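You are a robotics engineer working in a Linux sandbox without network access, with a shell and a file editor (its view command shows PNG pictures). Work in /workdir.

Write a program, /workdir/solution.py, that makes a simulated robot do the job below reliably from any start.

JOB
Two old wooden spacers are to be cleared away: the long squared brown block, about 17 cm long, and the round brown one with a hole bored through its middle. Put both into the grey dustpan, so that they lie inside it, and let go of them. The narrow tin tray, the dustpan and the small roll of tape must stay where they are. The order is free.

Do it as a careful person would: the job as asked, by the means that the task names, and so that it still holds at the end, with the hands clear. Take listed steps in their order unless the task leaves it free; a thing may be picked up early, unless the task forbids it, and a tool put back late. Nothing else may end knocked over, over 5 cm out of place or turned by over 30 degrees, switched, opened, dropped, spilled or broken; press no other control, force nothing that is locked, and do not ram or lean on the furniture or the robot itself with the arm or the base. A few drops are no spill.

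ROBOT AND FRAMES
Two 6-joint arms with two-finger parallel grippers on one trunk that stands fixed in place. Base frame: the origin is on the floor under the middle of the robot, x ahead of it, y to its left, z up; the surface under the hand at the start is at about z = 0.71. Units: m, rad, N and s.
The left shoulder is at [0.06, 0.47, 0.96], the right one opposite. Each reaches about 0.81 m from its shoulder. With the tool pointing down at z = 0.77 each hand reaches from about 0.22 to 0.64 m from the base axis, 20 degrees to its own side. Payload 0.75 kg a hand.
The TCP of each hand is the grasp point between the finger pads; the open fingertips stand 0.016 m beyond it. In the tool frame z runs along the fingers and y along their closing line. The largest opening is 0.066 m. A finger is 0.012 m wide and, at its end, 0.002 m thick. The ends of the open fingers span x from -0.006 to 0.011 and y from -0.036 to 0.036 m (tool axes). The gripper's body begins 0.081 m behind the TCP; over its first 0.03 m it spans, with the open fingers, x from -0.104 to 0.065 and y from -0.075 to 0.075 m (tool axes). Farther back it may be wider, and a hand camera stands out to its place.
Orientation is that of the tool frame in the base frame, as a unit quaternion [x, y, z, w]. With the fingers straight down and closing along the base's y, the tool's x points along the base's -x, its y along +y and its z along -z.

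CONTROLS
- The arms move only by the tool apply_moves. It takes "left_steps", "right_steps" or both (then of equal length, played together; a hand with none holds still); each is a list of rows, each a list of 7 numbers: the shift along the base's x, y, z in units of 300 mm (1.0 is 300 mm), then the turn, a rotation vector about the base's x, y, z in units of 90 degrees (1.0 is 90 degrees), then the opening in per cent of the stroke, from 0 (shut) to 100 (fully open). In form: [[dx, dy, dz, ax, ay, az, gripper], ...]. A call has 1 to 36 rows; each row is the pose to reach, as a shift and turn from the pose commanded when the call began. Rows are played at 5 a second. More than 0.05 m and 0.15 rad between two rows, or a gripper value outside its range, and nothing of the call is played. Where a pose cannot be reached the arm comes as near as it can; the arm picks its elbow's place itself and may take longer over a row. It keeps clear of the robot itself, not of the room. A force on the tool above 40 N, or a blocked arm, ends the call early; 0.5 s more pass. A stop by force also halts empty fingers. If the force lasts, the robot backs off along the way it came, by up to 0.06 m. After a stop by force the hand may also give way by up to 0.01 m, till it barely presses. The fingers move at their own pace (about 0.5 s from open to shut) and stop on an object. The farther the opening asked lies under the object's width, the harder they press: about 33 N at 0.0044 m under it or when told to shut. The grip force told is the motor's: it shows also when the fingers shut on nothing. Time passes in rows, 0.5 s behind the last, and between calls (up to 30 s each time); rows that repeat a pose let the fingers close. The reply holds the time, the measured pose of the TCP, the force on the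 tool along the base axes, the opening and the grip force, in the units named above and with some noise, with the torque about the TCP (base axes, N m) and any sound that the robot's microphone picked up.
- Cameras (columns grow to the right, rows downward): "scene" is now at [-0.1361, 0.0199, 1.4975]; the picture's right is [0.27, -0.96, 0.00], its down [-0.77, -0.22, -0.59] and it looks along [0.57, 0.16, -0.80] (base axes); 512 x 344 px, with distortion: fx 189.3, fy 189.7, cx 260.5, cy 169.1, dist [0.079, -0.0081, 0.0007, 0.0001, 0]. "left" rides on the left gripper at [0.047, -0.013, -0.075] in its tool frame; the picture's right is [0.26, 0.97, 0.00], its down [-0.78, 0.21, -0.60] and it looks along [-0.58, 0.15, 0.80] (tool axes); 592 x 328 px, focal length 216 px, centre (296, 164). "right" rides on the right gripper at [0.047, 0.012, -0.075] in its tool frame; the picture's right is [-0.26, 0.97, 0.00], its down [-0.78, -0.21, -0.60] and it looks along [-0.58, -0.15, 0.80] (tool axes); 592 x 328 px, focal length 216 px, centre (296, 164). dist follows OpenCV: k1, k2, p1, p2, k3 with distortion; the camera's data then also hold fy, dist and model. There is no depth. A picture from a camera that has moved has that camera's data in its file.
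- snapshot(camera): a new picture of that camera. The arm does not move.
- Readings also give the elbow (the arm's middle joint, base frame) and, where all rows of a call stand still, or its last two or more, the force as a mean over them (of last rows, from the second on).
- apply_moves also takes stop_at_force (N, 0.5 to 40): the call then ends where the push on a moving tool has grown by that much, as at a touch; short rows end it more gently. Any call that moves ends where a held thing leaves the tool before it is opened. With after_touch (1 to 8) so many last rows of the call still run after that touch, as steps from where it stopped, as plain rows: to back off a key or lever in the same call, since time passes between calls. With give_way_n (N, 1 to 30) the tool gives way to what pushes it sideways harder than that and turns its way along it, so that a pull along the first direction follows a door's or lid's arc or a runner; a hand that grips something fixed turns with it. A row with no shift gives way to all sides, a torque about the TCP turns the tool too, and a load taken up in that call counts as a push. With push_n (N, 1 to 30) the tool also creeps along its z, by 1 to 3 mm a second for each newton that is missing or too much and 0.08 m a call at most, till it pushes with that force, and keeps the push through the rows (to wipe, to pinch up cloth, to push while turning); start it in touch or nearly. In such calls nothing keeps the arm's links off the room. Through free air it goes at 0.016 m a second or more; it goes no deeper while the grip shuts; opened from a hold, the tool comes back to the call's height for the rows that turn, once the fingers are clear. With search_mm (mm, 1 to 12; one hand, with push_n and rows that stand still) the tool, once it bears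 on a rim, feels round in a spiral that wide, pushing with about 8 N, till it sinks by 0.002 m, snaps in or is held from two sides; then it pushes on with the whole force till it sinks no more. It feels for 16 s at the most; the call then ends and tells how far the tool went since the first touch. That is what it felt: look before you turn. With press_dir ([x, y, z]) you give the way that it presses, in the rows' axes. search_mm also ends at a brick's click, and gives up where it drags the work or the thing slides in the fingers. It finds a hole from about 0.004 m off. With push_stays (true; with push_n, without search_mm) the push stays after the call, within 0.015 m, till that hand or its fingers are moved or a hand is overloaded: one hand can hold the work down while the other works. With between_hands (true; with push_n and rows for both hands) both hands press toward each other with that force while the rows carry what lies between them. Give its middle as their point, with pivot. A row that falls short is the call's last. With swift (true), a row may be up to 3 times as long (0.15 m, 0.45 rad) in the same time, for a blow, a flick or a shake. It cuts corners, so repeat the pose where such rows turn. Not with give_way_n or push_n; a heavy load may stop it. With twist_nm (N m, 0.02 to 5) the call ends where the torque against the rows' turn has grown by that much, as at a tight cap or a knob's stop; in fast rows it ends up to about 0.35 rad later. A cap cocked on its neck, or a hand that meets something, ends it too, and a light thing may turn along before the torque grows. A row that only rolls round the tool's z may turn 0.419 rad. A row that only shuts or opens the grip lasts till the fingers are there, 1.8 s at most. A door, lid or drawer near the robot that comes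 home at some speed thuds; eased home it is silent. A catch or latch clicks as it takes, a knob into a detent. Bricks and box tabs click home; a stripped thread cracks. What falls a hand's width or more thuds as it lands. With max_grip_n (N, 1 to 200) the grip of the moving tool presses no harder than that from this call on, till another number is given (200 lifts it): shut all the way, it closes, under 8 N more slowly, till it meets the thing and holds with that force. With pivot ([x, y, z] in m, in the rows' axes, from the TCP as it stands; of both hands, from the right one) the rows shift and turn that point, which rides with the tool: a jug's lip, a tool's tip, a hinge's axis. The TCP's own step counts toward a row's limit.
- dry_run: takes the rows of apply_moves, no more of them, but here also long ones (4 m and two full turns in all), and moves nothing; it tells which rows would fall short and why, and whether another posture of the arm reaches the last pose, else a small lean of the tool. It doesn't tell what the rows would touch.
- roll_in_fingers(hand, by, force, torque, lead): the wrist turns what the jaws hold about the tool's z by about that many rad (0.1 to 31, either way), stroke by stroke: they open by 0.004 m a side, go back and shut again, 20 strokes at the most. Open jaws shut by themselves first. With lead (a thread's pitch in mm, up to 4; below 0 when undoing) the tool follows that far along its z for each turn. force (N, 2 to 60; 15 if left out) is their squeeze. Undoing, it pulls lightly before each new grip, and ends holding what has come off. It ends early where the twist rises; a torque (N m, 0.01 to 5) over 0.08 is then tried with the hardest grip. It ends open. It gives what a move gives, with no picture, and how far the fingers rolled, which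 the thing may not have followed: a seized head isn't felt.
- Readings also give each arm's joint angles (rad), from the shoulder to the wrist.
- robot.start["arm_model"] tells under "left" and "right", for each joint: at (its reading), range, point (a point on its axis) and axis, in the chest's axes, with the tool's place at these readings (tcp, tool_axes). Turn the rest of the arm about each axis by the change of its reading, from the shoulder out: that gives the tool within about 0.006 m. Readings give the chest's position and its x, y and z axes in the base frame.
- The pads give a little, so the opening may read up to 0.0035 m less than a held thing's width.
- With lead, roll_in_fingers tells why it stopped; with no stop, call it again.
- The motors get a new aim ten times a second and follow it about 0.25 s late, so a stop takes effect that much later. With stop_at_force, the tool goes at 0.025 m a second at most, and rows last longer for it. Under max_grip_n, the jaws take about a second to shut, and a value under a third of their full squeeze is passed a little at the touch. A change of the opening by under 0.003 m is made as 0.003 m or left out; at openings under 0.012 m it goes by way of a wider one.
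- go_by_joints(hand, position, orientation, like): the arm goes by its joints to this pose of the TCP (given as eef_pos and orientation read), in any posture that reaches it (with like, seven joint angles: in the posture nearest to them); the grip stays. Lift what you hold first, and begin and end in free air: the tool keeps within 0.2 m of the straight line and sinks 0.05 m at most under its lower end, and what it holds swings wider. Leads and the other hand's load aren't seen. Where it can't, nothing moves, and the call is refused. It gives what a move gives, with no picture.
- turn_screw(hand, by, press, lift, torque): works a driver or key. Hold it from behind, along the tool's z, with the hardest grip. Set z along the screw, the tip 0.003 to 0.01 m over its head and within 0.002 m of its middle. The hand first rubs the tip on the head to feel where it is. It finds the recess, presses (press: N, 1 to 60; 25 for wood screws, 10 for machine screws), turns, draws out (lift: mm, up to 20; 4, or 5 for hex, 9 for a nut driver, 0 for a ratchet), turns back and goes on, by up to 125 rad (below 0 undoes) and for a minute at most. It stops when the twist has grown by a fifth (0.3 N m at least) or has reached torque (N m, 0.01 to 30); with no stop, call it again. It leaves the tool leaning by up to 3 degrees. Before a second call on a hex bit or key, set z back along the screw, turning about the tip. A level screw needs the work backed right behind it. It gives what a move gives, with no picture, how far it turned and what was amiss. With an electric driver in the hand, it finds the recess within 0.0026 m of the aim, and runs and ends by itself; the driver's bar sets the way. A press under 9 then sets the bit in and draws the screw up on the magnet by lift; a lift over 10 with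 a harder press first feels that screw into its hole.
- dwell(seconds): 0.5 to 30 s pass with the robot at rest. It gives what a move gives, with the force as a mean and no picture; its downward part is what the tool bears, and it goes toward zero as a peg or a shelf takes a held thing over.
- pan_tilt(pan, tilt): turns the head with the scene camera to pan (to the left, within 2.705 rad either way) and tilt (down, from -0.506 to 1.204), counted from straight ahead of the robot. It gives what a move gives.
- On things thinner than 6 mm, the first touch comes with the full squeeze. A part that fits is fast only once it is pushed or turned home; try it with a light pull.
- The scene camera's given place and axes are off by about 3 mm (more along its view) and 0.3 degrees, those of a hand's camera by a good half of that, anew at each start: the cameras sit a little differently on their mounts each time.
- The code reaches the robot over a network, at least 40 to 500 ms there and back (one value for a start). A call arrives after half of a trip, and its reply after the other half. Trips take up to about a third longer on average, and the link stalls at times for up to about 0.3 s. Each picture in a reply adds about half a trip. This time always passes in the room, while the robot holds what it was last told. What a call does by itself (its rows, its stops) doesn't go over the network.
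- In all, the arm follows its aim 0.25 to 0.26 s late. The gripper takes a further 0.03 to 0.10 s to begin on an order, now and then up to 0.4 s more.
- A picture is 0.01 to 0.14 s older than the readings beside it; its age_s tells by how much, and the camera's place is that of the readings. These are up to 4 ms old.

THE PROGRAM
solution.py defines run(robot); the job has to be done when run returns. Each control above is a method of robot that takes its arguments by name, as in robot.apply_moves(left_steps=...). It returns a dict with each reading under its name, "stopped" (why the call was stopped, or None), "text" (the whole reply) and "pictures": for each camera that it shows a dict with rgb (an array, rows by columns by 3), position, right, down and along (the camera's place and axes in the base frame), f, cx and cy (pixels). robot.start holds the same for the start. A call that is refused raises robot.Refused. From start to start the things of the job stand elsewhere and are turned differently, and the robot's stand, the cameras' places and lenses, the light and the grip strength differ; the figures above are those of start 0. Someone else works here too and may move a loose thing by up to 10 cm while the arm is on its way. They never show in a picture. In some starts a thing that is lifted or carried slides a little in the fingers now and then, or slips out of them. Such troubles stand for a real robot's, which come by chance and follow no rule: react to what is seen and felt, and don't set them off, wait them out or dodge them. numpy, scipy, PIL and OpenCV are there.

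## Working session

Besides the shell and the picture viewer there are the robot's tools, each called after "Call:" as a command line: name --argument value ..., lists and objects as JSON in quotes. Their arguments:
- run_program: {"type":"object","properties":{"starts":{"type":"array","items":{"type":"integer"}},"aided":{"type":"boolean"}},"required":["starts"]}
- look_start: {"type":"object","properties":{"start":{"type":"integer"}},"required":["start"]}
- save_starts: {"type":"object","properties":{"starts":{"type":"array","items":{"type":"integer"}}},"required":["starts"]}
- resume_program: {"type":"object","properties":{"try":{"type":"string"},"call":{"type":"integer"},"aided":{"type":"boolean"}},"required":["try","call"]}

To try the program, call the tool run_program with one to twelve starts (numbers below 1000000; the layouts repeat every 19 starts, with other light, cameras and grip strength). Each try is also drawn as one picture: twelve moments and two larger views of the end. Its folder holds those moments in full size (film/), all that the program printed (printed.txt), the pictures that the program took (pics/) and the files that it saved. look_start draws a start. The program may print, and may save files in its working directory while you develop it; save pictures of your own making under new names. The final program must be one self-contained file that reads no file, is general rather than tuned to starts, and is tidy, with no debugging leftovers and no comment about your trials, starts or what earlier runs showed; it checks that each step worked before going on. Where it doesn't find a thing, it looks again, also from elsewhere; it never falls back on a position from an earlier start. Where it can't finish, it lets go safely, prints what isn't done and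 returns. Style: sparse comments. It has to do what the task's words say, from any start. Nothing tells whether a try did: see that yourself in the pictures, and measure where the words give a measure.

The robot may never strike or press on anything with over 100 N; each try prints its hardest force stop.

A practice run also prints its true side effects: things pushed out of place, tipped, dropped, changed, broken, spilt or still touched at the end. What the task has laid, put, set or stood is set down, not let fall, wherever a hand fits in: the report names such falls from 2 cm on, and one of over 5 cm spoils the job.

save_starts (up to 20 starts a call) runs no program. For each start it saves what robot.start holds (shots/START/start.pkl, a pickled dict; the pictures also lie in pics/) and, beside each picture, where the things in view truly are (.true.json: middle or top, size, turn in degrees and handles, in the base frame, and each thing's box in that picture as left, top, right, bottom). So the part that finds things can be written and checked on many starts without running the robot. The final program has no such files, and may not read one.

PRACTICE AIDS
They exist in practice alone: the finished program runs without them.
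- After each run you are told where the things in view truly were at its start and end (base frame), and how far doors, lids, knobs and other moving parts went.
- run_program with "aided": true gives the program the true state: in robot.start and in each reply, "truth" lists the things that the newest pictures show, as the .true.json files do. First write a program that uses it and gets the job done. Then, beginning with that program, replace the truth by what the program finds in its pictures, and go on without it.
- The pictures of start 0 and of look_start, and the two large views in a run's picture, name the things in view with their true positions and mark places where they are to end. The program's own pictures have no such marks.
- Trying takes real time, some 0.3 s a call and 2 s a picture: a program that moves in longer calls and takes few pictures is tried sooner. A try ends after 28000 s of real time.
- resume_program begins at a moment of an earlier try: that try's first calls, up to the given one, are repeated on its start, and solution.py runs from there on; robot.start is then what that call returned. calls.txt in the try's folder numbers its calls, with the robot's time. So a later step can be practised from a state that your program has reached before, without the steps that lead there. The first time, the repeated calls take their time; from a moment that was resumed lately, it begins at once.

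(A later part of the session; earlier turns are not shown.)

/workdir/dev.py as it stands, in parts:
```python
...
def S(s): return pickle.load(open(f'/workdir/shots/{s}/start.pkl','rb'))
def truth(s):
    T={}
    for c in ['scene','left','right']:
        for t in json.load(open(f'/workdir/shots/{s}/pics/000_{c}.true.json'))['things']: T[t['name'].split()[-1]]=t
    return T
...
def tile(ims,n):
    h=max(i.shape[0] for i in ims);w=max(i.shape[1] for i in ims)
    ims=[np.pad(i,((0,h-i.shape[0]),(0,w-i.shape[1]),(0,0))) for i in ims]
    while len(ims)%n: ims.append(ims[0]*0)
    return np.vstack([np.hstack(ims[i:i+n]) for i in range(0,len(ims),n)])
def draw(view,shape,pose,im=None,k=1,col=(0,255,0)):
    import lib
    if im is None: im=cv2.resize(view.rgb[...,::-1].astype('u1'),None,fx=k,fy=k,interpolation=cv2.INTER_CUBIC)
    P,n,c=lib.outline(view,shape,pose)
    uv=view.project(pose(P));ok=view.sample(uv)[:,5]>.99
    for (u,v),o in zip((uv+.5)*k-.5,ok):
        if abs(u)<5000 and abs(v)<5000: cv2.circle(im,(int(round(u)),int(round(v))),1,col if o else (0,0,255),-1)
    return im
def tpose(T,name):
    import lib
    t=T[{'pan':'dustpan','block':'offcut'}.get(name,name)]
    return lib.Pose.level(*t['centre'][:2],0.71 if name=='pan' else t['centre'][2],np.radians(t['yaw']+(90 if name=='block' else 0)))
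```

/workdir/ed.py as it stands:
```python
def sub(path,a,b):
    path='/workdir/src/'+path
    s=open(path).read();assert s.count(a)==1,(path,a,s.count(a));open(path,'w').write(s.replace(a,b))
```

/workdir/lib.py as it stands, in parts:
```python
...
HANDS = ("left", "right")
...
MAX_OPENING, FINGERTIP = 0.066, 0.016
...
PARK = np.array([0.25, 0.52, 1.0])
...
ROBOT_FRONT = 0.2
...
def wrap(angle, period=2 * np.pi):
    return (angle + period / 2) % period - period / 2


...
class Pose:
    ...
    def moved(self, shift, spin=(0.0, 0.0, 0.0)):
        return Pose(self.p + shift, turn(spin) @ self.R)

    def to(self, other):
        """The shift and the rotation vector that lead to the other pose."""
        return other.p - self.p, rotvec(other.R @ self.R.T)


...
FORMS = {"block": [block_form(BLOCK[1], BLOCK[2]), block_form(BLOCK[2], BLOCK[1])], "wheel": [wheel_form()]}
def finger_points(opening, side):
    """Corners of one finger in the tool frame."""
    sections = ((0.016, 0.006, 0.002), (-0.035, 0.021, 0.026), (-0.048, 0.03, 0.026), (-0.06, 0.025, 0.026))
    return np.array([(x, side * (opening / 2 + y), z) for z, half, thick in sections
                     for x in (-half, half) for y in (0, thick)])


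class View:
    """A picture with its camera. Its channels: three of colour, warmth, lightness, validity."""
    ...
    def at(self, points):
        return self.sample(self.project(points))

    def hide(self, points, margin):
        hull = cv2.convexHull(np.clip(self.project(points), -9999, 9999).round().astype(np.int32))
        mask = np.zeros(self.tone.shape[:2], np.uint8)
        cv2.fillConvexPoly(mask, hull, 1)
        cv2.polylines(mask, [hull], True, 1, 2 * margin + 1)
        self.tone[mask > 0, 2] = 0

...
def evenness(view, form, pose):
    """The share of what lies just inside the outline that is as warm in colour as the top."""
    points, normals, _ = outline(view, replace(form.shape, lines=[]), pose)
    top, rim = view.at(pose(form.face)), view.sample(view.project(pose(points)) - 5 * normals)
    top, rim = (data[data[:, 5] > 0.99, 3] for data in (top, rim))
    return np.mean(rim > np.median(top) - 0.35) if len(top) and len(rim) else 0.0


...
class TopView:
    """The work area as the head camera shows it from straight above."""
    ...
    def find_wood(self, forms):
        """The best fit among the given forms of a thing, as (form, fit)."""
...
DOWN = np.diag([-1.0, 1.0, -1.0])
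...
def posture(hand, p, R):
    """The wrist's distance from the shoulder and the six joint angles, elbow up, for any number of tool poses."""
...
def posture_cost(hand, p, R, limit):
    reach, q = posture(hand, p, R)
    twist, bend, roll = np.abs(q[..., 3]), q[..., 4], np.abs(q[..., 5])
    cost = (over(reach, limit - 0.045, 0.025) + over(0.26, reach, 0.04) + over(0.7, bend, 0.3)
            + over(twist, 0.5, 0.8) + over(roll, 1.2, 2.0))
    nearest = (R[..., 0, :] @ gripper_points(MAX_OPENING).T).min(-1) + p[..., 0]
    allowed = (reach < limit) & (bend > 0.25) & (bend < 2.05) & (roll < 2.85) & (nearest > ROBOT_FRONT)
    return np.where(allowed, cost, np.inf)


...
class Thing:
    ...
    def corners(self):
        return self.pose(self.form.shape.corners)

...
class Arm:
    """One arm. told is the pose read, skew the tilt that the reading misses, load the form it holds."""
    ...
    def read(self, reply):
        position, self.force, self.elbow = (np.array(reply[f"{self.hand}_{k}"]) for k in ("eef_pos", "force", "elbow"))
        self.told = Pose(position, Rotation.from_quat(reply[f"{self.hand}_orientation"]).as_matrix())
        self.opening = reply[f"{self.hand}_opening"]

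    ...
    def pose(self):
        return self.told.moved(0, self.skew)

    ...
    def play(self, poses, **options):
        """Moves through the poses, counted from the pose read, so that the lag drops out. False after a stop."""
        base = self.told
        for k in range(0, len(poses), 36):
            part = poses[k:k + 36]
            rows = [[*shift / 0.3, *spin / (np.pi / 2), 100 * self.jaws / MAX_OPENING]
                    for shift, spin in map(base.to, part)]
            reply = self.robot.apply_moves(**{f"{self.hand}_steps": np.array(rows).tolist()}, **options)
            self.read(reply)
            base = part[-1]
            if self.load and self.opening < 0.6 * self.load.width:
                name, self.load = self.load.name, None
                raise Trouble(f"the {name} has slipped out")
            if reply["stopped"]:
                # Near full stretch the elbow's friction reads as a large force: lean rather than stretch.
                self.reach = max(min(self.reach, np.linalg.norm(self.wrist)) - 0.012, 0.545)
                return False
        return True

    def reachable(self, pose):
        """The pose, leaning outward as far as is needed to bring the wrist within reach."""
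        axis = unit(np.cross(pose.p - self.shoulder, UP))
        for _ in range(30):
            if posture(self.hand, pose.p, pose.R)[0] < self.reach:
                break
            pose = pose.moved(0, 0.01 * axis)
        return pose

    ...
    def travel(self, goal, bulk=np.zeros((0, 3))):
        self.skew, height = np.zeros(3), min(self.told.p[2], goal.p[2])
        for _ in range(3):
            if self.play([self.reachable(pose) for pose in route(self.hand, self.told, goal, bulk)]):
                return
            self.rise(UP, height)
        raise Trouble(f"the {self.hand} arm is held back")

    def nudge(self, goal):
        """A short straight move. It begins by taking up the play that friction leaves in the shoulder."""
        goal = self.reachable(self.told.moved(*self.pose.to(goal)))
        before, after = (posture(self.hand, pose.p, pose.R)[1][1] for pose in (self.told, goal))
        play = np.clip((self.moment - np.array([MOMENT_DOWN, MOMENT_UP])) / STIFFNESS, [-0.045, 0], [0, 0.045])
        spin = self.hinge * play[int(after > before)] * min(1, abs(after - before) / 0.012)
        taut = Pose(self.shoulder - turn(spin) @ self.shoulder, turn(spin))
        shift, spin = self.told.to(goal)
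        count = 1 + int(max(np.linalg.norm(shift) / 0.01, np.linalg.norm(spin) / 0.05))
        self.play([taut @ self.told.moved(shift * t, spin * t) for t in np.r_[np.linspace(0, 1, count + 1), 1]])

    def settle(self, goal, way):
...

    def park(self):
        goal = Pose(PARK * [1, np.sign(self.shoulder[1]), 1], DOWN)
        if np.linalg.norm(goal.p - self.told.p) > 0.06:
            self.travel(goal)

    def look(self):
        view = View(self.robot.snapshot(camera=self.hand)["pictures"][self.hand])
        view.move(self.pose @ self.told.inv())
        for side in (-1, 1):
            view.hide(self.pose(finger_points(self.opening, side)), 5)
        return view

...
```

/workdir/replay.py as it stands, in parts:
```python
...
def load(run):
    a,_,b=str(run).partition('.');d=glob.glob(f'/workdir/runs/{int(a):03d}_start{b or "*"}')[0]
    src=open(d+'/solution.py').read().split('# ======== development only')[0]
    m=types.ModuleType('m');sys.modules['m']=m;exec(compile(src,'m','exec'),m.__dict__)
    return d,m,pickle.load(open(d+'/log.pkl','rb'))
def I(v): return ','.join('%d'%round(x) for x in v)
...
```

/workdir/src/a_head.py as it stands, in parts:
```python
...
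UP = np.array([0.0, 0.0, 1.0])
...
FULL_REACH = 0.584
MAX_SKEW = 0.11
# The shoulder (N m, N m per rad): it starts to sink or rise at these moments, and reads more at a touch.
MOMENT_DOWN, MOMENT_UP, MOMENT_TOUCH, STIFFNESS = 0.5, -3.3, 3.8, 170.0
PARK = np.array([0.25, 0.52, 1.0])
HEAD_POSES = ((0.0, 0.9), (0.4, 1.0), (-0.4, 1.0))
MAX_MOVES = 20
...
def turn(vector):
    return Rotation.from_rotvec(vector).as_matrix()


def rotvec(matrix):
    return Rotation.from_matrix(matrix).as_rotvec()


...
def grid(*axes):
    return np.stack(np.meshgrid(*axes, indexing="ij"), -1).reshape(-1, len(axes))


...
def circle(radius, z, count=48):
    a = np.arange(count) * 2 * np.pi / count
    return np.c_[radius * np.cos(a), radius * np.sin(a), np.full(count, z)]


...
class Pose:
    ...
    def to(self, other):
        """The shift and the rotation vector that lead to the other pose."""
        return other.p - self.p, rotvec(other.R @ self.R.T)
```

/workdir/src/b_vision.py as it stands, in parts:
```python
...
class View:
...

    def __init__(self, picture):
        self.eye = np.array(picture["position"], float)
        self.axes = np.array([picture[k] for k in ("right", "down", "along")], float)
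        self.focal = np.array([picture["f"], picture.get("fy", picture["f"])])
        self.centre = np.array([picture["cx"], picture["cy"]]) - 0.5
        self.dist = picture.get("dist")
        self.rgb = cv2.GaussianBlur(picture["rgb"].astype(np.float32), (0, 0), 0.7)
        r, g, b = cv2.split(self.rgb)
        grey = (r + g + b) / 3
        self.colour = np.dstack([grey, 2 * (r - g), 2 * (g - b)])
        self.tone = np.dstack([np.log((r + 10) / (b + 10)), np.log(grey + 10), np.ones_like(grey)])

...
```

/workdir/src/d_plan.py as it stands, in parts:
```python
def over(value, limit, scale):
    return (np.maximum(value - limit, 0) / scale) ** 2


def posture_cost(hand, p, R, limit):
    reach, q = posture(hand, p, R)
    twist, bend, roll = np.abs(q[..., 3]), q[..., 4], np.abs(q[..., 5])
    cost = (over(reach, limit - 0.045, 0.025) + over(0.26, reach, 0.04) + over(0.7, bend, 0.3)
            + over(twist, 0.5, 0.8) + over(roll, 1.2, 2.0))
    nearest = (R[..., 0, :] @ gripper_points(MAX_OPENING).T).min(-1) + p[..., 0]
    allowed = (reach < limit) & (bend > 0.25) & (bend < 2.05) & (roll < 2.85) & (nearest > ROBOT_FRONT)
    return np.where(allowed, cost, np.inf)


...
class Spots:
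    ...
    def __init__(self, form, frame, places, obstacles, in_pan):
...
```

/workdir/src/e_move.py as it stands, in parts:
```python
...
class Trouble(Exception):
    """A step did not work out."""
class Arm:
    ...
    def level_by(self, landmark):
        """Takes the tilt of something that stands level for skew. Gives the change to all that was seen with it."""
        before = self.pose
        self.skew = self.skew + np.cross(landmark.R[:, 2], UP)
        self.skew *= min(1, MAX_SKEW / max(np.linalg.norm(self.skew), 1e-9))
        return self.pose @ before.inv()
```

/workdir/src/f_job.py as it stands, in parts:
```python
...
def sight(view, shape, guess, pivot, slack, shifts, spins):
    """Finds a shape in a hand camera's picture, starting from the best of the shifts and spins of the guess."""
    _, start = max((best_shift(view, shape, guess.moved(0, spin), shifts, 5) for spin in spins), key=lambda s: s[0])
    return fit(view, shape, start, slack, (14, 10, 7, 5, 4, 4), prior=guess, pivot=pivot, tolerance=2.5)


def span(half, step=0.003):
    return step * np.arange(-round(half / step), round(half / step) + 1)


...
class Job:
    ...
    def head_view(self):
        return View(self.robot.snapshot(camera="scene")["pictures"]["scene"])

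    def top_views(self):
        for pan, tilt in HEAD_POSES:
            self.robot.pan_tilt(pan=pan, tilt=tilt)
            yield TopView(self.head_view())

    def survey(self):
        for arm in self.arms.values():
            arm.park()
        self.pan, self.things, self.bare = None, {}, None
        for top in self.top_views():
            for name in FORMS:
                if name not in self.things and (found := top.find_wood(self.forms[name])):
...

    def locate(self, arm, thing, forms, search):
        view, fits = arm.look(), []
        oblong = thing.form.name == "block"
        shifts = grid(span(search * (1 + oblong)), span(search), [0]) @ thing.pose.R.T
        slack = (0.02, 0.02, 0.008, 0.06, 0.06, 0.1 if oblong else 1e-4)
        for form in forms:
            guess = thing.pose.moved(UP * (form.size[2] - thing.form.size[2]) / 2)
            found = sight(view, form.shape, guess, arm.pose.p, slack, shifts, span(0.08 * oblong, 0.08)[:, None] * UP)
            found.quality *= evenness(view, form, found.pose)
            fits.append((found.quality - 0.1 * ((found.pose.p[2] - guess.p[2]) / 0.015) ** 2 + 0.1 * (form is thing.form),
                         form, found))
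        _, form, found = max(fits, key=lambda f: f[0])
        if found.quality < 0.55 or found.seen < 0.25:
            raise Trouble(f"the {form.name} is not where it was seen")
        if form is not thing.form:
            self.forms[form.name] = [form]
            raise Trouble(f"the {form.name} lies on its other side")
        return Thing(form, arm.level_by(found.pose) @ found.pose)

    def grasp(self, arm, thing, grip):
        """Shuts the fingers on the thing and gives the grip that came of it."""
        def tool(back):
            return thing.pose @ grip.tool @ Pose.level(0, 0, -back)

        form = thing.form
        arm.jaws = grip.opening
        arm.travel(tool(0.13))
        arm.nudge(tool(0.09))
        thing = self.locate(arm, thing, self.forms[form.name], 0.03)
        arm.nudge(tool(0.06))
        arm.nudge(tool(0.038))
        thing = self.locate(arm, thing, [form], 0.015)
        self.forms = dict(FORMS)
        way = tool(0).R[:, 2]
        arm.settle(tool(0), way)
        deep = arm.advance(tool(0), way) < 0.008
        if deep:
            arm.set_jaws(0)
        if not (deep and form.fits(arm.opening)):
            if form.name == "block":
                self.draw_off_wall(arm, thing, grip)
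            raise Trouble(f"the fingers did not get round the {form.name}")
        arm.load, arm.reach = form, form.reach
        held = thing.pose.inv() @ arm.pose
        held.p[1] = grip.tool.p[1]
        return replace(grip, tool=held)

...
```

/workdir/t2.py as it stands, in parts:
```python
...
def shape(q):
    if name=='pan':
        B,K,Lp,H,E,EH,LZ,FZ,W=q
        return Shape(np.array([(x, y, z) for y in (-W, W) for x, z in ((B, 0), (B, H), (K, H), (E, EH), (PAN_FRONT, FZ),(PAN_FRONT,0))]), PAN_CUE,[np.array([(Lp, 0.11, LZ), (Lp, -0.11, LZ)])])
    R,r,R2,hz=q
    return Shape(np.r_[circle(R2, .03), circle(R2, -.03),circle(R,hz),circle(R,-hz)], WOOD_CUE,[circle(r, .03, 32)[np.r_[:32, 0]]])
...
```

```bash
cd /workdir && cat > t15.py <<'E'
from replay import *
from lib import *
for g in sorted(glob.glob('runs/015_start*')+glob.glob('runs/014_start*')):
    start,log=pickle.load(open(g+'/log.pkl','rb'));prev=start
    for i,(n,k,r) in enumerate(log,1):
        if n=='apply_moves' and isinstance(r,dict):
            h='left' if 'left_steps' in k else 'right';rows=np.array(k[h+'_steps'])
            P=lambda r:Pose(np.array(r[h+'_eef_pos']),Rotation.from_quat(r[h+'_orientation']).as_matrix())
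            a,b=P(prev),P(r);c=a.moved(rows[-1,:3]*.3,rows[-1,3:6]*np.pi/2)
            jump=np.linalg.norm(np.diff(rows[:,3:6],axis=0),axis=1).max()*np.pi/2 if len(rows)>1 else 0
            if jump>0.2: print('JUMP',g,i,jump)
            if np.linalg.norm(rows[-1,:2])>0.4 and rows[-1,6]==0 and posture(h,b.p,b.R)[0]>.555:
                ra,rb,rc=(posture(h,x.p,x.R) for x in(a,b,c))
                print(g[5:],i,len(rows),'reach from %.3f cmd %.3f got %.3f'%(ra[0],rc[0],rb[0]),'err',I((b.p-c.p)*1000),'rot',I(np.degrees(c.to(b)[1])),'dq',np.degrees(rb[1]-rc[1]),'F0',I(prev[h+'_force']),'F',I(r[h+'_force']),'q3 %.2f'%r[h+'_joint angles'][3])
        if isinstance(r,dict) and 'left_eef_pos' in r: prev=r
E
python3 t15.py
```

```text
014_start18 72 18 reach from 0.389 cmd 0.560 got 0.570 err 4,-1,3 rot 4,-1,0 dq [-0.8 -2.3 -5.5  4.   5.4 -1.5] F0 1,2,-14 F -19,23,-4 q3 0.88
014_start22 18 22 reach from 0.404 cmd 0.547 got 0.563 err 6,-2,10 rot -4,1,0 dq [ 0.1 -3.  -7.9 -2.4  8.5  0.6] F0 -3,-1,-11 F -18,-23,-4 q3 0.95
014_start22 51 25 reach from 0.385 cmd 0.566 got 0.580 err 4,1,3 rot 4,1,0 dq [-0.4 -3.7 -8.5  2.   8.6  0.5] F0 -1,1,-15 F -22,28,-5 q3 0.78
014_start25 20 13 reach from 0.438 cmd 0.570 got 0.571 err 5,0,12 rot 0,-2,-1 dq [ 0.1  0.7 -0.5 -2.   0.2  1.1] F0 0,1,-11 F -17,-26,-3 q3 0.88
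014_start26 55 23 reach from 0.368 cmd 0.565 got 0.578 err 3,1,1 rot 4,1,0 dq [-0.6 -3.3 -7.3  3.2  7.2 -0.9] F0 -1,0,-16 F -25,22,-4 q3 0.81
014_start28 56 31 reach from 0.524 cmd 0.570 got 0.587 err 4,-1,11 rot -4,3,0 dq [  0.   -3.5 -11.   -3.9  11.8   3.3] F0 5,2,-11 F -26,-22,-1 q3 0.70
014_start28 103 29 reach from 0.392 cmd 0.548 got 0.567 err 4,-2,7 rot 5,1,0 dq [-0.8 -4.1 -9.2  2.4  9.3 -0.1] F0 -1,1,-14 F -23,23,-6 q3 0.91
014_start33 58 14 reach from 0.530 cmd 0.572 got 0.577 err 7,0,25 rot 2,-3,1 dq [-0.6  0.6 -3.2  5.2  3.3 -2.6] F0 1,-1,-14 F -21,22,-4 q3 0.81
014_start34 18 24 reach from 0.478 cmd 0.550 got 0.562 err 3,-5,8 rot -4,2,-1 dq [ 0.2 -1.3 -5.8 -7.   7.1  7.3] F0 5,1,-10 F -22,-20,-1 q3 0.96
014_start34 83 18 reach from 0.519 cmd 0.563 got 0.566 err -2,7,22 rot -2,-3,0 dq [ 1.6  1.4 -1.2 -5.5  1.6  3.9] F0 3,4,-13 F -26,-19,-5 q3 0.93
014_start35 20 15 reach from 0.366 cmd 0.572 got 0.576 err 7,0,9 rot 2,1,0 dq [-0.9 -0.5 -2.3  2.7  1.3 -1.5] F0 0,0,-12 F -23,-22,-1 q3 0.82
014_start47 21 29 reach from 0.516 cmd 0.571 got 0.589 err 6,-2,8 rot -5,2,0 dq [  0.1  -4.  -11.6  -5.3  12.1   4.3] F0 -2,0,-10 F -26,-24,-1 q3 0.67
014_start47 56 28 reach from 0.389 cmd 0.551 got 0.569 err 4,0,7 rot 5,2,0 dq [-0.5 -4.1 -9.1  2.   9.4  0.5] F0 2,-2,-13 F -20,20,-5 q3 0.89
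014_start52 18 20 reach from 0.397 cmd 0.558 got 0.566 err 4,2,12 rot 2,2,0 dq [-0.9 -1.2 -4.3  2.3  4.6  0. ] F0 -3,-1,-12 F -25,-13,-1 q3 0.92
014_start52 87 14 reach from 0.440 cmd 0.561 got 0.561 err 6,5,12 rot 2,-3,1 dq [-0.3  1.2 -0.   5.   0.7 -2.9] F0 8,-4,-12 F -17,22,-4 q3 0.97
014_start9 21 29 reach from 0.512 cmd 0.571 got 0.588 err 5,-1,8 rot -4,2,0 dq [  0.2  -3.7 -10.9  -5.1  11.5   4. ] F0 5,0,-11 F -27,-22,-1 q3 0.69
JUMP runs/015_start100 54 6.220190824593092
015_start100 54 36 reach from 0.496 cmd 0.541 got 0.562 err 5,-3,15 rot -3,4,0 dq [-1.  -2.9 -9.3  2.9 10.5 -4.1] F0 0,0,-12 F -16,-18,-2 q3 0.96
015_start101 18 13 reach from 0.438 cmd 0.566 got 0.570 err 6,2,12 rot -1,-2,0 dq [ 0.4 -0.2 -2.2 -2.5  1.3  0.9] F0 -2,-2,-11 F -18,-26,-3 q3 0.89
015_start102 19 36 reach from 0.490 cmd 0.540 got 0.557 err 5,-3,9 rot -2,5,0 dq [-1.1 -2.1 -7.7  7.2  8.3 -8.5] F0 0,0,-10 F -18,-14,0 q3 1.00
015_start102 56 23 reach from 0.370 cmd 0.569 got 0.582 err 4,2,2 rot 4,1,0 dq [-0.4 -3.6 -7.9  2.6  7.4 -0.3] F0 -1,1,-14 F -25,23,-5 q3 0.76
015_start103 18 27 reach from 0.423 cmd 0.557 got 0.574 err 7,-2,4 rot -4,1,0 dq [-0.3 -3.5 -9.  -2.3  9.6  1.6] F0 -1,0,-12 F -16,-24,-1 q3 0.85
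015_start103 51 21 reach from 0.423 cmd 0.543 got 0.558 err 5,3,9 rot 5,0,0 dq [-0.6 -2.6 -7.1  3.   8.3 -0.3] F0 -2,0,-15 F -18,19,-3 q3 0.99
015_start104 50 34 reach from 0.541 cmd 0.580 got 0.599 err 1,7,15 rot -5,1,0 dq [  1.4  -6.2 -16.5  -5.2  14.    3.8] F0 -1,-1,-10 F -28,-23,-3 q3 0.49
015_start104 84 27 reach from 0.384 cmd 0.543 got 0.562 err 4,1,6 rot 5,2,0 dq [-0.4 -3.8 -8.6  1.9  9.3  0.3] F0 -1,0,-15 F -18,18,-2 q3 0.97
015_start105 20 20 reach from 0.373 cmd 0.549 got 0.562 err 6,-2,4 rot -4,0,0 dq [ 0.2 -2.5 -6.1 -2.8  6.5  1.6] F0 0,-2,-12 F -15,-23,-3 q3 0.97
015_start105 51 20 reach from 0.353 cmd 0.541 got 0.556 err 6,4,1 rot 4,1,0 dq [ 0.1 -2.9 -6.3  1.2  7.2  1. ] F0 -2,0,-14 F -18,22,-4 q3 1.02
015_start106 18 22 reach from 0.394 cmd 0.544 got 0.563 err 7,-3,10 rot -4,2,0 dq [ 0.  -3.6 -8.9 -2.1  9.2  0.6] F0 -2,0,-12 F -22,-18,-2 q3 0.96
015_start109 70 13 reach from 0.484 cmd 0.571 got 0.581 err 7,1,19 rot 3,-2,0 dq [-0.7 -1.2 -6.   4.4  5.8 -1.2] F0 1,0,-14 F -23,23,-5 q3 0.77
015_start109 73 14 reach from 0.581 cmd 0.509 got 0.570 err -9,-252,-9 rot -10,-8,41 dq [-27.5 -16.5 -26.4  21.6  -8.9 -79.3] F0 -23,23,-5 F -20,19,-3 q3 0.88
015_start109 106 13 reach from 0.482 cmd 0.568 got 0.575 err 7,1,18 rot 3,-2,1 dq [-0.6 -0.5 -4.3  4.8  4.3 -2. ] F0 2,0,-14 F -21,23,-4 q3 0.83
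015_start110 18 23 reach from 0.476 cmd 0.549 got 0.564 err 6,-4,6 rot -4,1,0 dq [ 0.1 -2.1 -7.1 -6.7  7.7  6.3] F0 1,0,-11 F -23,-19,0 q3 0.94
015_start110 99 17 reach from 0.521 cmd 0.568 got 0.568 err -2,6,21 rot -2,-3,-1 dq [ 1.6  1.7 -0.3 -5.2  0.9  4. ] F0 9,11,-11 F -28,-18,-4 q3 0.90
015_start111 19 18 reach from 0.407 cmd 0.579 got 0.577 err 5,-2,8 rot 2,0,0 dq [-0.9  1.1  1.1  2.2 -1.1 -1.6] F0 11,6,-9 F -18,-27,-2 q3 0.81
015_start111 54 18 reach from 0.406 cmd 0.560 got 0.572 err 4,2,9 rot 4,0,0 dq [-0.7 -2.3 -6.4  3.5  6.8 -1. ] F0 1,0,-14 F -24,22,-5 q3 0.87
```

```bash
cd /workdir && cat dev.py ed.py t3.py; ls shots | wc -l
```

```text
import cv2,numpy as np,pickle,json
from scipy.spatial.transform import Rotation as Rot
def S(s): return pickle.load(open(f'/workdir/shots/{s}/start.pkl','rb'))
def truth(s):
    T={}
    for c in ['scene','left','right']:
        for t in json.load(open(f'/workdir/shots/{s}/pics/000_{c}.true.json'))['things']: T[t['name'].split()[-1]]=t
    return T
def tr(r): return {t['name'].split()[-1]:t for t in r['truth']}
def proj(p,P,pos=None,R=None):
    if R is None: R=np.array([p['right'],p['down'],p['along']])
    if pos is None: pos=p['position']
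    c=(np.asarray(P)-pos)@R.T
    x=c[...,0]/c[...,2];y=c[...,1]/c[...,2]
    if 'dist' in p:
        k1,k2,p1,p2,k3=p['dist'];r2=x*x+y*y;g=1+k1*r2+k2*r2**2+k3*r2**3
        x,y=x*g+2*p1*x*y+p2*(r2+2*x*x),y*g+p1*(r2+2*y*y)+2*p2*x*y
    return np.stack([p['f']*x+p['cx']-.5,p.get('fy',p['f'])*y+p['cy']-.5],-1)
def Rz(a): return Rot.from_euler('z',a,degrees=True).as_matrix()
def tile(ims,n):
    h=max(i.shape[0] for i in ims);w=max(i.shape[1] for i in ims)
    ims=[np.pad(i,((0,h-i.shape[0]),(0,w-i.shape[1]),(0,0))) for i in ims]
    while len(ims)%n: ims.append(ims[0]*0)
    return np.vstack([np.hstack(ims[i:i+n]) for i in range(0,len(ims),n)])
def draw(view,shape,pose,im=None,k=1,col=(0,255,0)):
    import lib
    if im is None: im=cv2.resize(view.rgb[...,::-1].astype('u1'),None,fx=k,fy=k,interpolation=cv2.INTER_CUBIC)
    P,n,c=lib.outline(view,shape,pose)
    uv=view.project(pose(P));ok=view.sample(uv)[:,5]>.99
    for (u,v),o in zip((uv+.5)*k-.5,ok):
        if abs(u)<5000 and abs(v)<5000: cv2.circle(im,(int(round(u)),int(round(v))),1,col if o else (0,0,255),-1)
    return im
def tpose(T,name):
    import lib
    t=T[{'pan':'dustpan','block':'offcut'}.get(name,name)]
    return lib.Pose.level(*t['centre'][:2],0.71 if name=='pan' else t['centre'][2],np.radians(t['yaw']+(90 if name=='block' else 0)))
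def sub(path,a,b):
    path='/workdir/src/'+path
    s=open(path).read();assert s.count(a)==1,(path,a,s.count(a));open(path,'w').write(s.replace(a,b))
from dev import *
from lib import *
import time
np.set_printoptions(precision=1,suppress=True,linewidth=200)
E={k:[] for k in('pan','block','wheel')};out=[];t0=time.time()
for s in range(57):
    v=View(S(s)['pictures']['scene']);T=truth(s);tv=TopView(v)
    res={'pan':(None,tv.find_pan()),'block':tv.find_wood(FORMS['block']),'wheel':tv.find_wood(FORMS['wheel'])}
    bad=False;im=None
    for k,r in res.items():
        if r is None or r[1] is None: print(s,k,'none');bad=True;continue
        f=r[1];t=tpose(T,k);e=np.r_[(f.pose.p-t.p)[:2]*1000,0 if k=='wheel' else np.degrees(wrap(f.pose.yaw-t.yaw,np.pi if k=='block' else 2*np.pi)),f.quality*100]
        im=draw(v,r[0].shape if r[0] else PAN_SHAPE,f.pose,im,2)
        if abs(e[:2]).max()>15 or abs(e[2])>4 or f.quality<.6 or (k=='block' and r[0].width>.04): print(s,k,e,r[0].width if r[0] else '');bad=True
        if abs(e[:2]).max()<30: E[k].append(e)
    if bad: out.append(cv2.putText((im if im is not None else cv2.resize(v.rgb[...,::-1].astype('u1'),None,fx=2,fy=2))[130:480,230:830].copy(),str(s),(5,20),0,.7,(0,0,255),2))
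for k in E: print(k,len(E[k]),np.mean(E[k],0),np.std(E[k],0),np.abs(E[k]).max(0))
print(time.time()-t0)
if out: cv2.imwrite('pics/a.png',tile(out[:12],3))
57
```

```bash
cd /workdir && cp -r src src_v2 && python3 - <<'E'
from ed import sub
sub('a_head.py','''        return other.p - self.p, rotvec(other.R @ self.R.T)
''','''        return other.p - self.p, rotvec(other.R @ self.R.T)

    def steps_to(self, other, length, angle):
        shift, spin = self.to(other)
        count = 1 + int(max(np.linalg.norm(shift) / length, np.linalg.norm(spin) / angle))
        return [self.moved(shift * k / count, spin * k / count) for k in range(1, count + 1)]
''')
sub('a_head.py','''PARK = np.array([0.25, 0.52, 1.0])
''','''PARK, LOOKOUT = np.array([0.25, 0.52, 1.0]), np.array([0.3, 0.22, 1.0])
''')
sub('b_vision.py','''    def __init__(self, picture):
''','''    def __init__(self, picture, scale=1.0):
''')
sub('b_vision.py','''        self.focal = np.array([picture["f"], picture.get("fy", picture["f"])])
        self.centre = np.array([picture["cx"], picture["cy"]]) - 0.5
        self.dist = picture.get("dist")
        self.rgb = cv2.GaussianBlur(picture["rgb"].astype(np.float32), (0, 0), 0.7)
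''','''        self.focal = scale * np.array([picture["f"], picture.get("fy", picture["f"])])
        self.centre = scale * np.array([picture["cx"], picture["cy"]]) - 0.5
        self.dist = picture.get("dist")
        rgb = cv2.resize(picture["rgb"].astype(np.float32), None, fx=scale, fy=scale, interpolation=cv2.INTER_AREA)
        self.rgb = cv2.GaussianBlur(rgb, (0, 0), 0.7)
''')
sub('d_plan.py','''    cost = (over(reach, limit - 0.045, 0.025) + over(0.26, reach, 0.04) + over(0.7, bend, 0.3)
            + over(twist, 0.5, 0.8) + over(roll, 1.2, 2.0))
''','''    cost = (over(reach, limit - 0.045, 0.025) + over(reach, limit, 0.002) + over(0.26, reach, 0.04)
            + over(0.7, bend, 0.3) + over(twist, 0.5, 0.8) + over(roll, 1.2, 2.0))
''') if 'over(0.26, reach' in open('src/d_plan.py').read() else sub('c_arm.py','xx','xx')
E
grep -n "def posture_cost" src/*.py
```

```text
src/d_plan.py:6:def posture_cost(hand, p, R, limit):
```

```bash
cd /workdir && python3 - <<'E'
from ed import sub
sub('d_plan.py','''    allowed = (reach < limit) & (bend > 0.25) & (bend < 2.05) & (roll < 2.85) & (nearest > ROBOT_FRONT)
''','''    allowed = (reach < limit + 0.012) & (bend > 0.25) & (bend < 2.05) & (roll < 2.85) & (nearest > ROBOT_FRONT)
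''')
sub('e_move.py','''        base = self.told
        for k in range(0, len(poses), 36):
            part = poses[k:k + 36]
            rows = [[*shift / 0.3, *spin / (np.pi / 2), 100 * self.jaws / MAX_OPENING]
                    for shift, spin in map(base.to, part)]
            reply = self.robot.apply_moves(**{f"{self.hand}_steps": np.array(rows).tolist()}, **options)
            self.read(reply)
''','''        base = self.told
        poses = [pose for a, b in zip([base] + poses, poses) for pose in a.steps_to(b, 0.048, 0.145)]
        for k in range(0, len(poses), 36):
            part = poses[k:k + 36]
            rows = [[*shift / 0.3, *spin / (np.pi / 2), 100 * self.jaws / MAX_OPENING]
                    for shift, spin in map(base.to, part)]
            try:
                reply = self.robot.apply_moves(**{f"{self.hand}_steps": np.array(rows).tolist()}, **options)
            except self.robot.Refused as refusal:
                print(refusal)
                return False
            self.read(reply)
''')
sub('e_move.py','''    def reachable(self, pose):
''','''    def reachable(self, pose, spare=0.0):
''')
sub('e_move.py','''[0] < self.reach:
''','''[0] < self.reach - spare:
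''')
sub('e_move.py','''self.reachable(pose) for pose in route''','''self.reachable(pose, 0.016) for pose in route''')
sub('e_move.py','''        shift, spin = self.told.to(goal)
        count = 1 + int(max(np.linalg.norm(shift) / 0.01, np.linalg.norm(spin) / 0.05))
        self.play([taut @ self.told.moved(shift * t, spin * t) for t in np.r_[np.linspace(0, 1, count + 1), 1]])
''','''        self.play([taut @ pose for pose in [self.told, *self.told.steps_to(goal, 0.01, 0.05), goal]])
''')
sub('e_move.py','''    def park(self):
        goal = Pose(PARK * [1, np.sign(self.shoulder[1]), 1], DOWN)
''','''    def park(self, place=PARK):
        goal = Pose(place * [1, np.sign(self.shoulder[1]), 1], DOWN)
''')
sub('e_move.py','''    def look(self):
        view = View(self.robot.snapshot(camera=self.hand)["pictures"][self.hand])
''','''    def look(self, scale=1.0):
        view = View(self.robot.snapshot(camera=self.hand)["pictures"][self.hand], scale)
''')
E
sh build.sh
cat > t16.py <<'E'
from dev import *
from lib import *
import time,sys
np.set_printoptions(precision=1,suppress=True,linewidth=200)
out=[]
for s in range(0,38):
  st=S(s);T=truth(s)
  for h in HANDS:
    v=View(st['pictures'][h],0.5)
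    class R: start=st
    a=Arm(R,h)
    for side in(-1,1): v.hide(a.pose(finger_points(a.opening,side)),3)
    try: tv=TopView(v)
    except Exception as e: print(s,h,'EXC',e);continue
    res={'block':tv.find_wood(FORMS['block']),'wheel':tv.find_wood(FORMS['wheel'])}
    txt='';im=cv2.resize(v.rgb[...,::-1].astype('u1'),None,fx=1.5,fy=1.5)
    for k,r in res.items():
        t=tpose(T,k);vis=(v.at(t(FORMS[k][0].shape.corners))[:,5]>.99).mean()
        if r is None: txt+=' | %s none vis %.1f'%(k,vis);continue
        f=r[1];e=np.r_[(f.pose.p-t.p)[:2]*1000,0 if k=='wheel' else np.degrees(wrap(f.pose.yaw-t.yaw,np.pi)),f.quality*100,f.seen*100]
        txt+=' | %s %s vis %.1f %s'%(k,e,vis,'FALSE' if abs(e[:2]).max()>60 else '');im=draw(v,r[0].shape,f.pose,im,1.5)
    print(s,h,txt);out.append(cv2.putText(im,str(s),(5,20),0,.7,(0,0,255),2))
cv2.imwrite('pics/a.png',tile(out[:20],4))
E
time python3 t16.py
```

```text
0 left  | block none vis 0.0 | wheel [16.4 27.7  0.  50.9 52.7] vis 0.4 
0 right  | block [-21.7  25.3  -1.4  73.1  76.5] vis 1.0  | wheel none vis 0.4
1 left  | block none vis 0.0 | wheel [ -1.5 -16.    0.   99.1  77.4] vis 0.9 
1 right  | block [ -0.4  -9.2  -1.8 100.   78.4] vis 0.5  | wheel none vis 0.0
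2 left  | block none vis 0.4 | wheel [  0.2 -13.5   0.  100.  100. ] vis 1.0 
2 right  | block [-17.8  21.1   0.4  90.2 100. ] vis 1.0  | wheel none vis 0.0
3 left  | block none vis 0.0 | wheel [-1.2 -4.4  0.  96.6 82.4] vis 0.9 
3 right  | block [ 4.1 11.  -2.7 55.6 86.3] vis 0.6  | wheel none vis 0.0
4 left  | block none vis 0.0 | wheel [ 22.3  -2.8   0.  100.   93.8] vis 1.0 
4 right  | block [19.6 -9.8  1.8 98.8 81.4] vis 1.0  | wheel none vis 0.0
5 left  | block none vis 0.0 | wheel [-2.2 12.9  0.  75.  71.2] vis 0.7 
5 right  | block [-6.9 14.6 -1.6 47.7 79.4] vis 0.8  | wheel none vis 0.0
6 left  | block none vis 0.0 | wheel [15.7 27.5  0.  54.2 56.9] vis 0.7 
6 right  | block none vis 1.0 | wheel none vis 0.0
7 left  | block none vis 0.0 | wheel [-26.3 -21.    0.   95.2 100. ] vis 1.0 
7 right  | block none vis 0.5 | wheel none vis 0.0
8 left  | block none vis 0.0 | wheel none vis 0.6
8 right  | block none vis 0.5 | wheel none vis 0.2
9 left  | block none vis 0.0 | wheel [ -9.2  12.9   0.  100.  100. ] vis 1.0 
9 right  | block none vis 0.8 | wheel none vis 0.2
10 left  | block none vis 0.0 | wheel [ 1.5 -7.8  0.  56.1 55. ] vis 0.6 
10 right  | block [-3.4  3.8  0.7 61.  87.3] vis 0.8  | wheel none vis 0.0
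11 left  | block none vis 0.0 | wheel [17.   4.3  0.  47.3 52.1] vis 0.7 
11 right  | block [-23.6  34.9  -2.9  69.9  81.4] vis 0.9  | wheel none vis 0.1
12 left  | block none vis 0.1 | wheel [-14.6  -9.4   0.   68.8  70.5] vis 0.7 
12 right  | block [-12.1  21.7   1.1  65.9  80.4] vis 1.0  | wheel none vis 0.1
13 left  | block none vis 0.0 | wheel [ -4.9 -12.5   0.   51.8  54.9] vis 0.6 
13 right  | block [-13.9   3.3  -3.6  83.5  84.3] vis 0.9  | wheel none vis 0.0
14 left  | block none vis 0.2 | wheel [-12.4 -39.7   0.   66.5  65.5] vis 0.5 
14 right  | block [ -3.6 -16.2   1.   71.3 100. ] vis 1.0  | wheel none vis 0.1
15 left  | block none vis 0.1 | wheel [ 24.   26.4   0.  100.   98.6] vis 1.0 
15 right  | block none vis 0.8 | wheel none vis 0.0
16 left  | block none vis 0.0 | wheel [ 2.1 -5.   0.  85.5 82.9] vis 0.9 
16 right  | block [-0.1 30.8 -2.1 61.  72.5] vis 0.8  | wheel none vis 0.0
17 left  | block none vis 0.2 | wheel [13.  -2.9  0.  56.8 63.3] vis 0.8 
17 right  | block [-9.7 20.8 -0.7 57.6 80.4] vis 0.5  | wheel none vis 0.3
18 left  | block none vis 0.0 | wheel [38.2 40.6  0.  48.  78.1] vis 1.0 
18 right  | block [-32.7  19.1  -3.6  65.7 100. ] vis 1.0  | wheel none vis 0.0
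19 left  | block none vis 0.0 | wheel [ 28.3  24.7   0.  100.  100. ] vis 0.8 
19 right  | block [ -5.1  13.1  -0.2  83.3 100. ] vis 1.0  | wheel none vis 0.0
20 left  | block none vis 0.0 | wheel [ -1.1 -14.1   0.   94.6  76.7] vis 0.8 
20 right  | block [  4.5 -13.6  -1.7  79.4 100. ] vis 1.0  | wheel none vis 0.0
21 left  | block none vis 0.1 | wheel [ 9.4 -7.6  0.  97.8 95.2] vis 1.0 
21 right  | block none vis 0.5 | wheel none vis 0.0
22 left  | block none vis 0.0 | wheel [-3.5 -9.   0.  96.1 90.1] vis 1.0 
22 right  | block none vis 0.6 | wheel none vis 0.0
23 left  | block none vis 0.2 | wheel [30.  -7.3  0.  73.6 75.3] vis 0.9 
23 right  | block none vis 0.9 | wheel none vis 0.0
24 left  | block none vis 0.0 | wheel none vis 0.3
24 right  | block none vis 0.8 | wheel none vis 0.1
25 left  | block none vis 0.1 | wheel none vis 0.6
25 right  | block none vis 0.8 | wheel none vis 0.0
26 left  | block none vis 0.0 | wheel [-30.8 -20.8   0.  100.   88.8] vis 1.0 
26 right  | block [-7.8 25.3 -0.6 55.6 56.9] vis 0.5  | wheel none vis 0.0
27 left  | block none vis 0.0 | wheel none vis 0.5
27 right  | block none vis 0.5 | wheel none vis 0.1
28 left  | block none vis 0.0 | wheel [-10.4   8.9   0.  100.  100. ] vis 1.0 
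28 right  | block none vis 0.6 | wheel none vis 0.5
29 left  | block none vis 0.0 | wheel [ 2.9 -4.6  0.  55.6 58.3] vis 0.6 
29 right  | block [ 5.8  3.   4.1 88.9 74.5] vis 0.5  | wheel none vis 0.0
30 left  | block none vis 0.0 | wheel [12.7  4.1  0.  56.2 56. ] vis 0.7 
30 right  | block [-22.9  33.1  -3.6  59.4  84.3] vis 0.8  | wheel none vis 0.3
31 left  | block none vis 0.0 | wheel [-17.9  -9.9   0.   54.4  53.4] vis 0.6 
31 right  | block [-15.2  24.9   1.5  75.6  70.6] vis 0.5  | wheel none vis 0.4
32 left  | block none vis 0.0 | wheel [ -6.5 -10.5   0.   54.9  59.7] vis 0.6 
32 right  | block [ -4.4   1.3  -3.6  98.  100. ] vis 1.0  | wheel none vis 0.0
33 left  | block none vis 0.2 | wheel [ -5.4 -26.6   0.   90.7  77.3] vis 0.7 
33 right  | block [  3.2 -12.7   2.3  47.8  72.5] vis 0.9  | wheel none vis 0.1
34 left  | block none vis 0.0 | wheel [18.3 21.   0.  98.3 82.9] vis 0.7 
34 right  | block [ -8.4 -11.1  -1.8  47.6  54.9] vis 0.5  | wheel none vis 0.0
35 left  | block none vis 0.0 | wheel [  1.8  -3.2   0.  100.  100. ] vis 1.0 
35 right  | block none vis 0.8 | wheel none vis 0.1
36 left  | block none vis 0.0 | wheel [14.2 -4.9  0.  50.  52.5] vis 0.7 
36 right  | block [-7.2 22.4 -0.1 51.9 75.5] vis 0.5  | wheel none vis 0.2
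37 left  | block none vis 0.0 | wheel [39.3 40.3  0.  59.3 77.1] vis 1.0 
37 right  | block [-29.7  18.1  -1.7  59.9  77.5] vis 1.0  | wheel none vis 0.0
real	0m16.811s
user	0m16.820s
sys	0m0.128s
```

```bash
cd /workdir && python3 - <<'E'
from ed import sub
s=open('src/f_job.py').read()
a=s.index('    def locate(');b=s.index('    def grasp(')
s=s[:a]+'''    def locate(self, arm, thing, forms, search):
        """The thing as the hand's camera shows it: lying in one of the forms, or else leaning on something."""
        view, oblong = arm.look(), thing.form.name == "block"
        shifts = grid(span(search * (1 + oblong)), span(search), [0]) @ turn(UP * thing.pose.yaw).T
        spins = span(0.08 * oblong, 0.08)[:, None] * UP
        slack = (0.02, 0.02, 0.008, 0.06, 0.06, 0.1 if oblong else 1e-4)

        def trial(form, lean):
            guess = thing.pose.moved(0, thing.pose.R @ lean)
            guess.p[2] += thing.corners[:, 2].min() - guess(form.shape.corners)[:, 2].min()
            found = sight(view, form.shape, guess, arm.pose.p, slack, shifts, spins)
            found.quality *= evenness(view, form, found.pose) * (found.seen > 0.25)
            doubt = ((found.pose.p[2] - guess.p[2]) / 0.015) ** 2 + (form is not thing.form)
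            return found.quality - 0.1 * doubt, form, found

        for leans in (np.zeros((1, 3)), circle(LEAN, 0, 4)[1::2] if oblong else circle(LEAN, 0, 6)):
            _, form, found = max(itertools.starmap(trial, itertools.product(forms, leans)), key=lambda f: f[0])
            if found.quality > 0.55:
                break
        else:
            raise Trouble(f"the {form.name} is not where it was seen")
        if form is not thing.form:
            self.forms[form.name] = [form]
            raise Trouble(f"the {form.name} lies on its other side")
        return Thing(form, arm.level_by(found.pose) @ found.pose)

'''+s[b:]
open('src/f_job.py','w').write(s)
sub('a_head.py','MAX_SKEW = 0.11\n','MAX_SKEW, LEAN = 0.11, 0.28\n')
sub('e_move.py','''        before = self.pose
        self.skew = self.skew + np.cross(landmark.R[:, 2], UP)
        self.skew *= min(1, MAX_SKEW / max(np.linalg.norm(self.skew), 1e-9))
''','''        before, skew = self.pose, self.skew + np.cross(landmark.R[:, 2], UP)
        if np.linalg.norm(skew) < MAX_SKEW:
            self.skew = skew
''')
sub('a_head.py','MAX_SKEW, LEAN = 0.11, 0.28\n','MAX_SKEW, LEAN = 0.14, 0.28\n')
sub('f_job.py','''            yield TopView(self.head_view())
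''','''            yield TopView(self.head_view())
        for arm in self.arms.values():
            arm.park(LOOKOUT)
            self.robot.pan_tilt(pan=0.5 * np.sign(arm.shoulder[1]), tilt=0.9)
            views = self.head_view(), arm.look(0.5)
            arm.park()
            yield from map(TopView, views)
''')
E
sh build.sh; sed -n 1,60p runs/013_start3/calls.txt | cut -c1-150; python3 replay.py 13.3 2>&1 | head -40
```

```text
1 4.7 s apply_moves
2 8.5 s apply_moves
3 9.9 s pan_tilt
4 10.2 s snapshot
5 19.1 s apply_moves
6 21.0 s apply_moves
7 21.3 s snapshot
8 23.5 s apply_moves
9 25.3 s apply_moves
10 25.6 s snapshot
11 27.4 s apply_moves
12 29.0 s apply_moves
13 30.6 s apply_moves
14 32.4 s apply_moves
15 35.4 s apply_moves
16 35.7 s snapshot
17 40.7 s apply_moves
18 41.0 s snapshot
19 43.2 s apply_moves
20 43.5 s snapshot
21 45.1 s apply_moves
22 46.7 s apply_moves
23 48.1 s apply_moves
24 49.5 s apply_moves
25 50.9 s apply_moves
26 52.6 s apply_moves
27 54.0 s apply_moves
28 55.4 s apply_moves
29 58.2 s apply_moves
30 60.0 s apply_moves
31 62.5 s apply_moves
32 63.8 s apply_moves
33 66.0 s apply_moves
34 67.6 s apply_moves
35 72.8 s apply_moves
36 74.1 s pan_tilt
37 74.4 s snapshot
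38 82.8 s apply_moves
39 85.0 s apply_moves
40 85.2 s snapshot
41 87.1 s apply_moves
42 88.9 s apply_moves
43 90.3 s apply_moves
44 95.9 s apply_moves
45 97.2 s pan_tilt
46 97.5 s snapshot
47 106.0 s apply_moves
48 108.2 s apply_moves
49 108.5 s snapshot
50 110.4 s apply_moves
51 112.2 s apply_moves
52 117.8 s apply_moves
53 119.1 s pan_tilt
54 119.4 s snapshot
55 127.1 s apply_moves
56 129.1 s apply_moves
57 129.4 s snapshot
58 131.2 s apply_moves
59 132.8 s apply_moves
60 134.2 s apply_moves
   #4 scene block 454,-399,737 0 q0.95 w0.035
   #4 scene wheel 364,289,742 1 q1.00 w0.043
   #4 scene pan 479,-110 90 q0.95 s1.00
   PLAN block r c=3.4 tilt 0 off [0. 0.] lean 4 reach 0.400>0.519 bend 0.7>0.9 roll 0.2>-0.7 at [0.048 0.074]
   #7 sight block q 1.00 seen 0.72 2,10,-1 rot 0,0,-1 rel -3,8,-108
   #7 sight block q 0.99 seen 0.78 20,3,3 rot 0,-1,-1 rel 14,1,-111
   #10 sight block q 1.00 seen 0.74 0,0,0 rot 0,-1,0 rel 0,-1,-51
   #16 sight block q 1.00 seen 0.38 -1,1,-1 rot 0,0,0 rel -3,1,11
   #18 sight block q 0.91 seen 0.39 -4,0,0 rot 0,-1,-1 rel -7,1,11
   #20 scene pan 478,-110 90 q0.96 s0.40
   #20 aim same
   #37 scene block 428,-89,737 98 q0.86 w0.035
   #37 scene wheel 364,289,742 1 q1.00 w0.043
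   #37 scene pan 479,-110 90 q0.95 s0.85
   PLAN block r c=3.6 tilt 10 off [0.009 0.   ] lean 0 reach 0.515>0.514 bend 0.9>0.8 roll -1.1>-0.7 at [0.048 0.074]
   #40 sight block q 0.33 seen 0.78 -11,17,3 rot 2,1,-5 rel -12,22,-98
   #40 sight block q 0.28 seen 0.64 -13,32,4 rot 3,1,-3 rel -13,37,-105
the block is not where it was seen
   #46 scene block 428,-89,737 98 q0.83 w0.035
   #46 scene wheel 364,289,742 1 q1.00 w0.043
   #46 scene pan 479,-110 90 q0.96 s0.84
   PLAN block r c=3.6 tilt 10 off [0.009 0.   ] lean 0 reach 0.514>0.514 bend 0.9>0.8 roll -1.1>-0.7 at [0.048 0.074]
   #49 sight block q 0.31 seen 0.79 -11,18,3 rot 2,1,-5 rel -12,24,-100
   #49 sight block q 0.28 seen 0.64 -13,32,5 rot 2,1,-3 rel -14,38,-105
the block is not where it was seen
   #54 scene block 428,-89,737 98 q0.85 w0.035
   #54 scene wheel 364,289,742 1 q1.00 w0.043
   #54 scene pan 479,-110 90 q0.95 s0.85
   PLAN block r c=3.6 tilt 10 off [0.009 0.   ] lean 0 reach 0.515>0.514 bend 0.9>0.8 roll -1.1>-0.7 at [0.048 0.074]
   #57 sight block q 0.29 seen 0.79 -9,18,3 rot 2,1,-3 rel -10,25,-102
   #57 sight block q 0.23 seen 0.72 -10,32,4 rot 3,1,0 rel -11,39,-108
the block is not where it was seen
   #63 scene block 428,-89,737 98 q0.86 w0.035
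   #63 scene wheel 364,289,742 1 q1.00 w0.043
   #63 scene pan 479,-110 90 q0.98 s0.85
   PLAN block r c=3.6 tilt 10 off [0.009 0.   ] lean 0 reach 0.515>0.514 bend 0.9>0.8 roll -1.1>-0.7 at [0.048 0.074]
   #66 sight block q 0.36 seen 0.78 -11,18,4 rot 2,1,-5 rel -14,23,-101
   #66 sight block q 0.29 seen 0.57 -16,31,6 rot 3,1,-3 rel -18,36,-107
the block is not where it was seen
   #72 scene block 428,-89,737 98 q0.85 w0.035
```

Call:
resume_program --try "runs/013_start3" --call 35 --aided true

```text
start 3: the program ran to its end; ended at 360 s after 140 calls; force stops 0; side effects: none; picture: runs/016_start3/film.png
truly, at the start (base frame, m): wood offcut middle [0.45, -0.392, 0.739], turned -90.0 degrees; dustpan middle [0.479, -0.103, 0.742], turned 90.0 degrees; bored wood wheel middle [0.365, 0.296, 0.74], turned 15.0 degrees; tin spares tray middle [0.45, -0.392, 0.73], turned 0.0 degrees; insulating tape roll middle [0.65, -0.472, 0.718], turned -90.0 degrees
truly, at the end (base frame, m): wood offcut middle [0.394, -0.061, 0.74], turned -4.0 degrees; dustpan middle [0.468, -0.107, 0.742], turned 89.0 degrees; bored wood wheel middle [0.502, -0.044, 0.744], turned 134.0 degrees; tin spares tray middle [0.45, -0.392, 0.73], turned 0.0 degrees
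the block lies on its other side
the fingers did not get round the block
the block lies on its other side
the fingers did not get round the block
Both lie in the dustpan.
calls 140 cpu 12 t [359.3]
```

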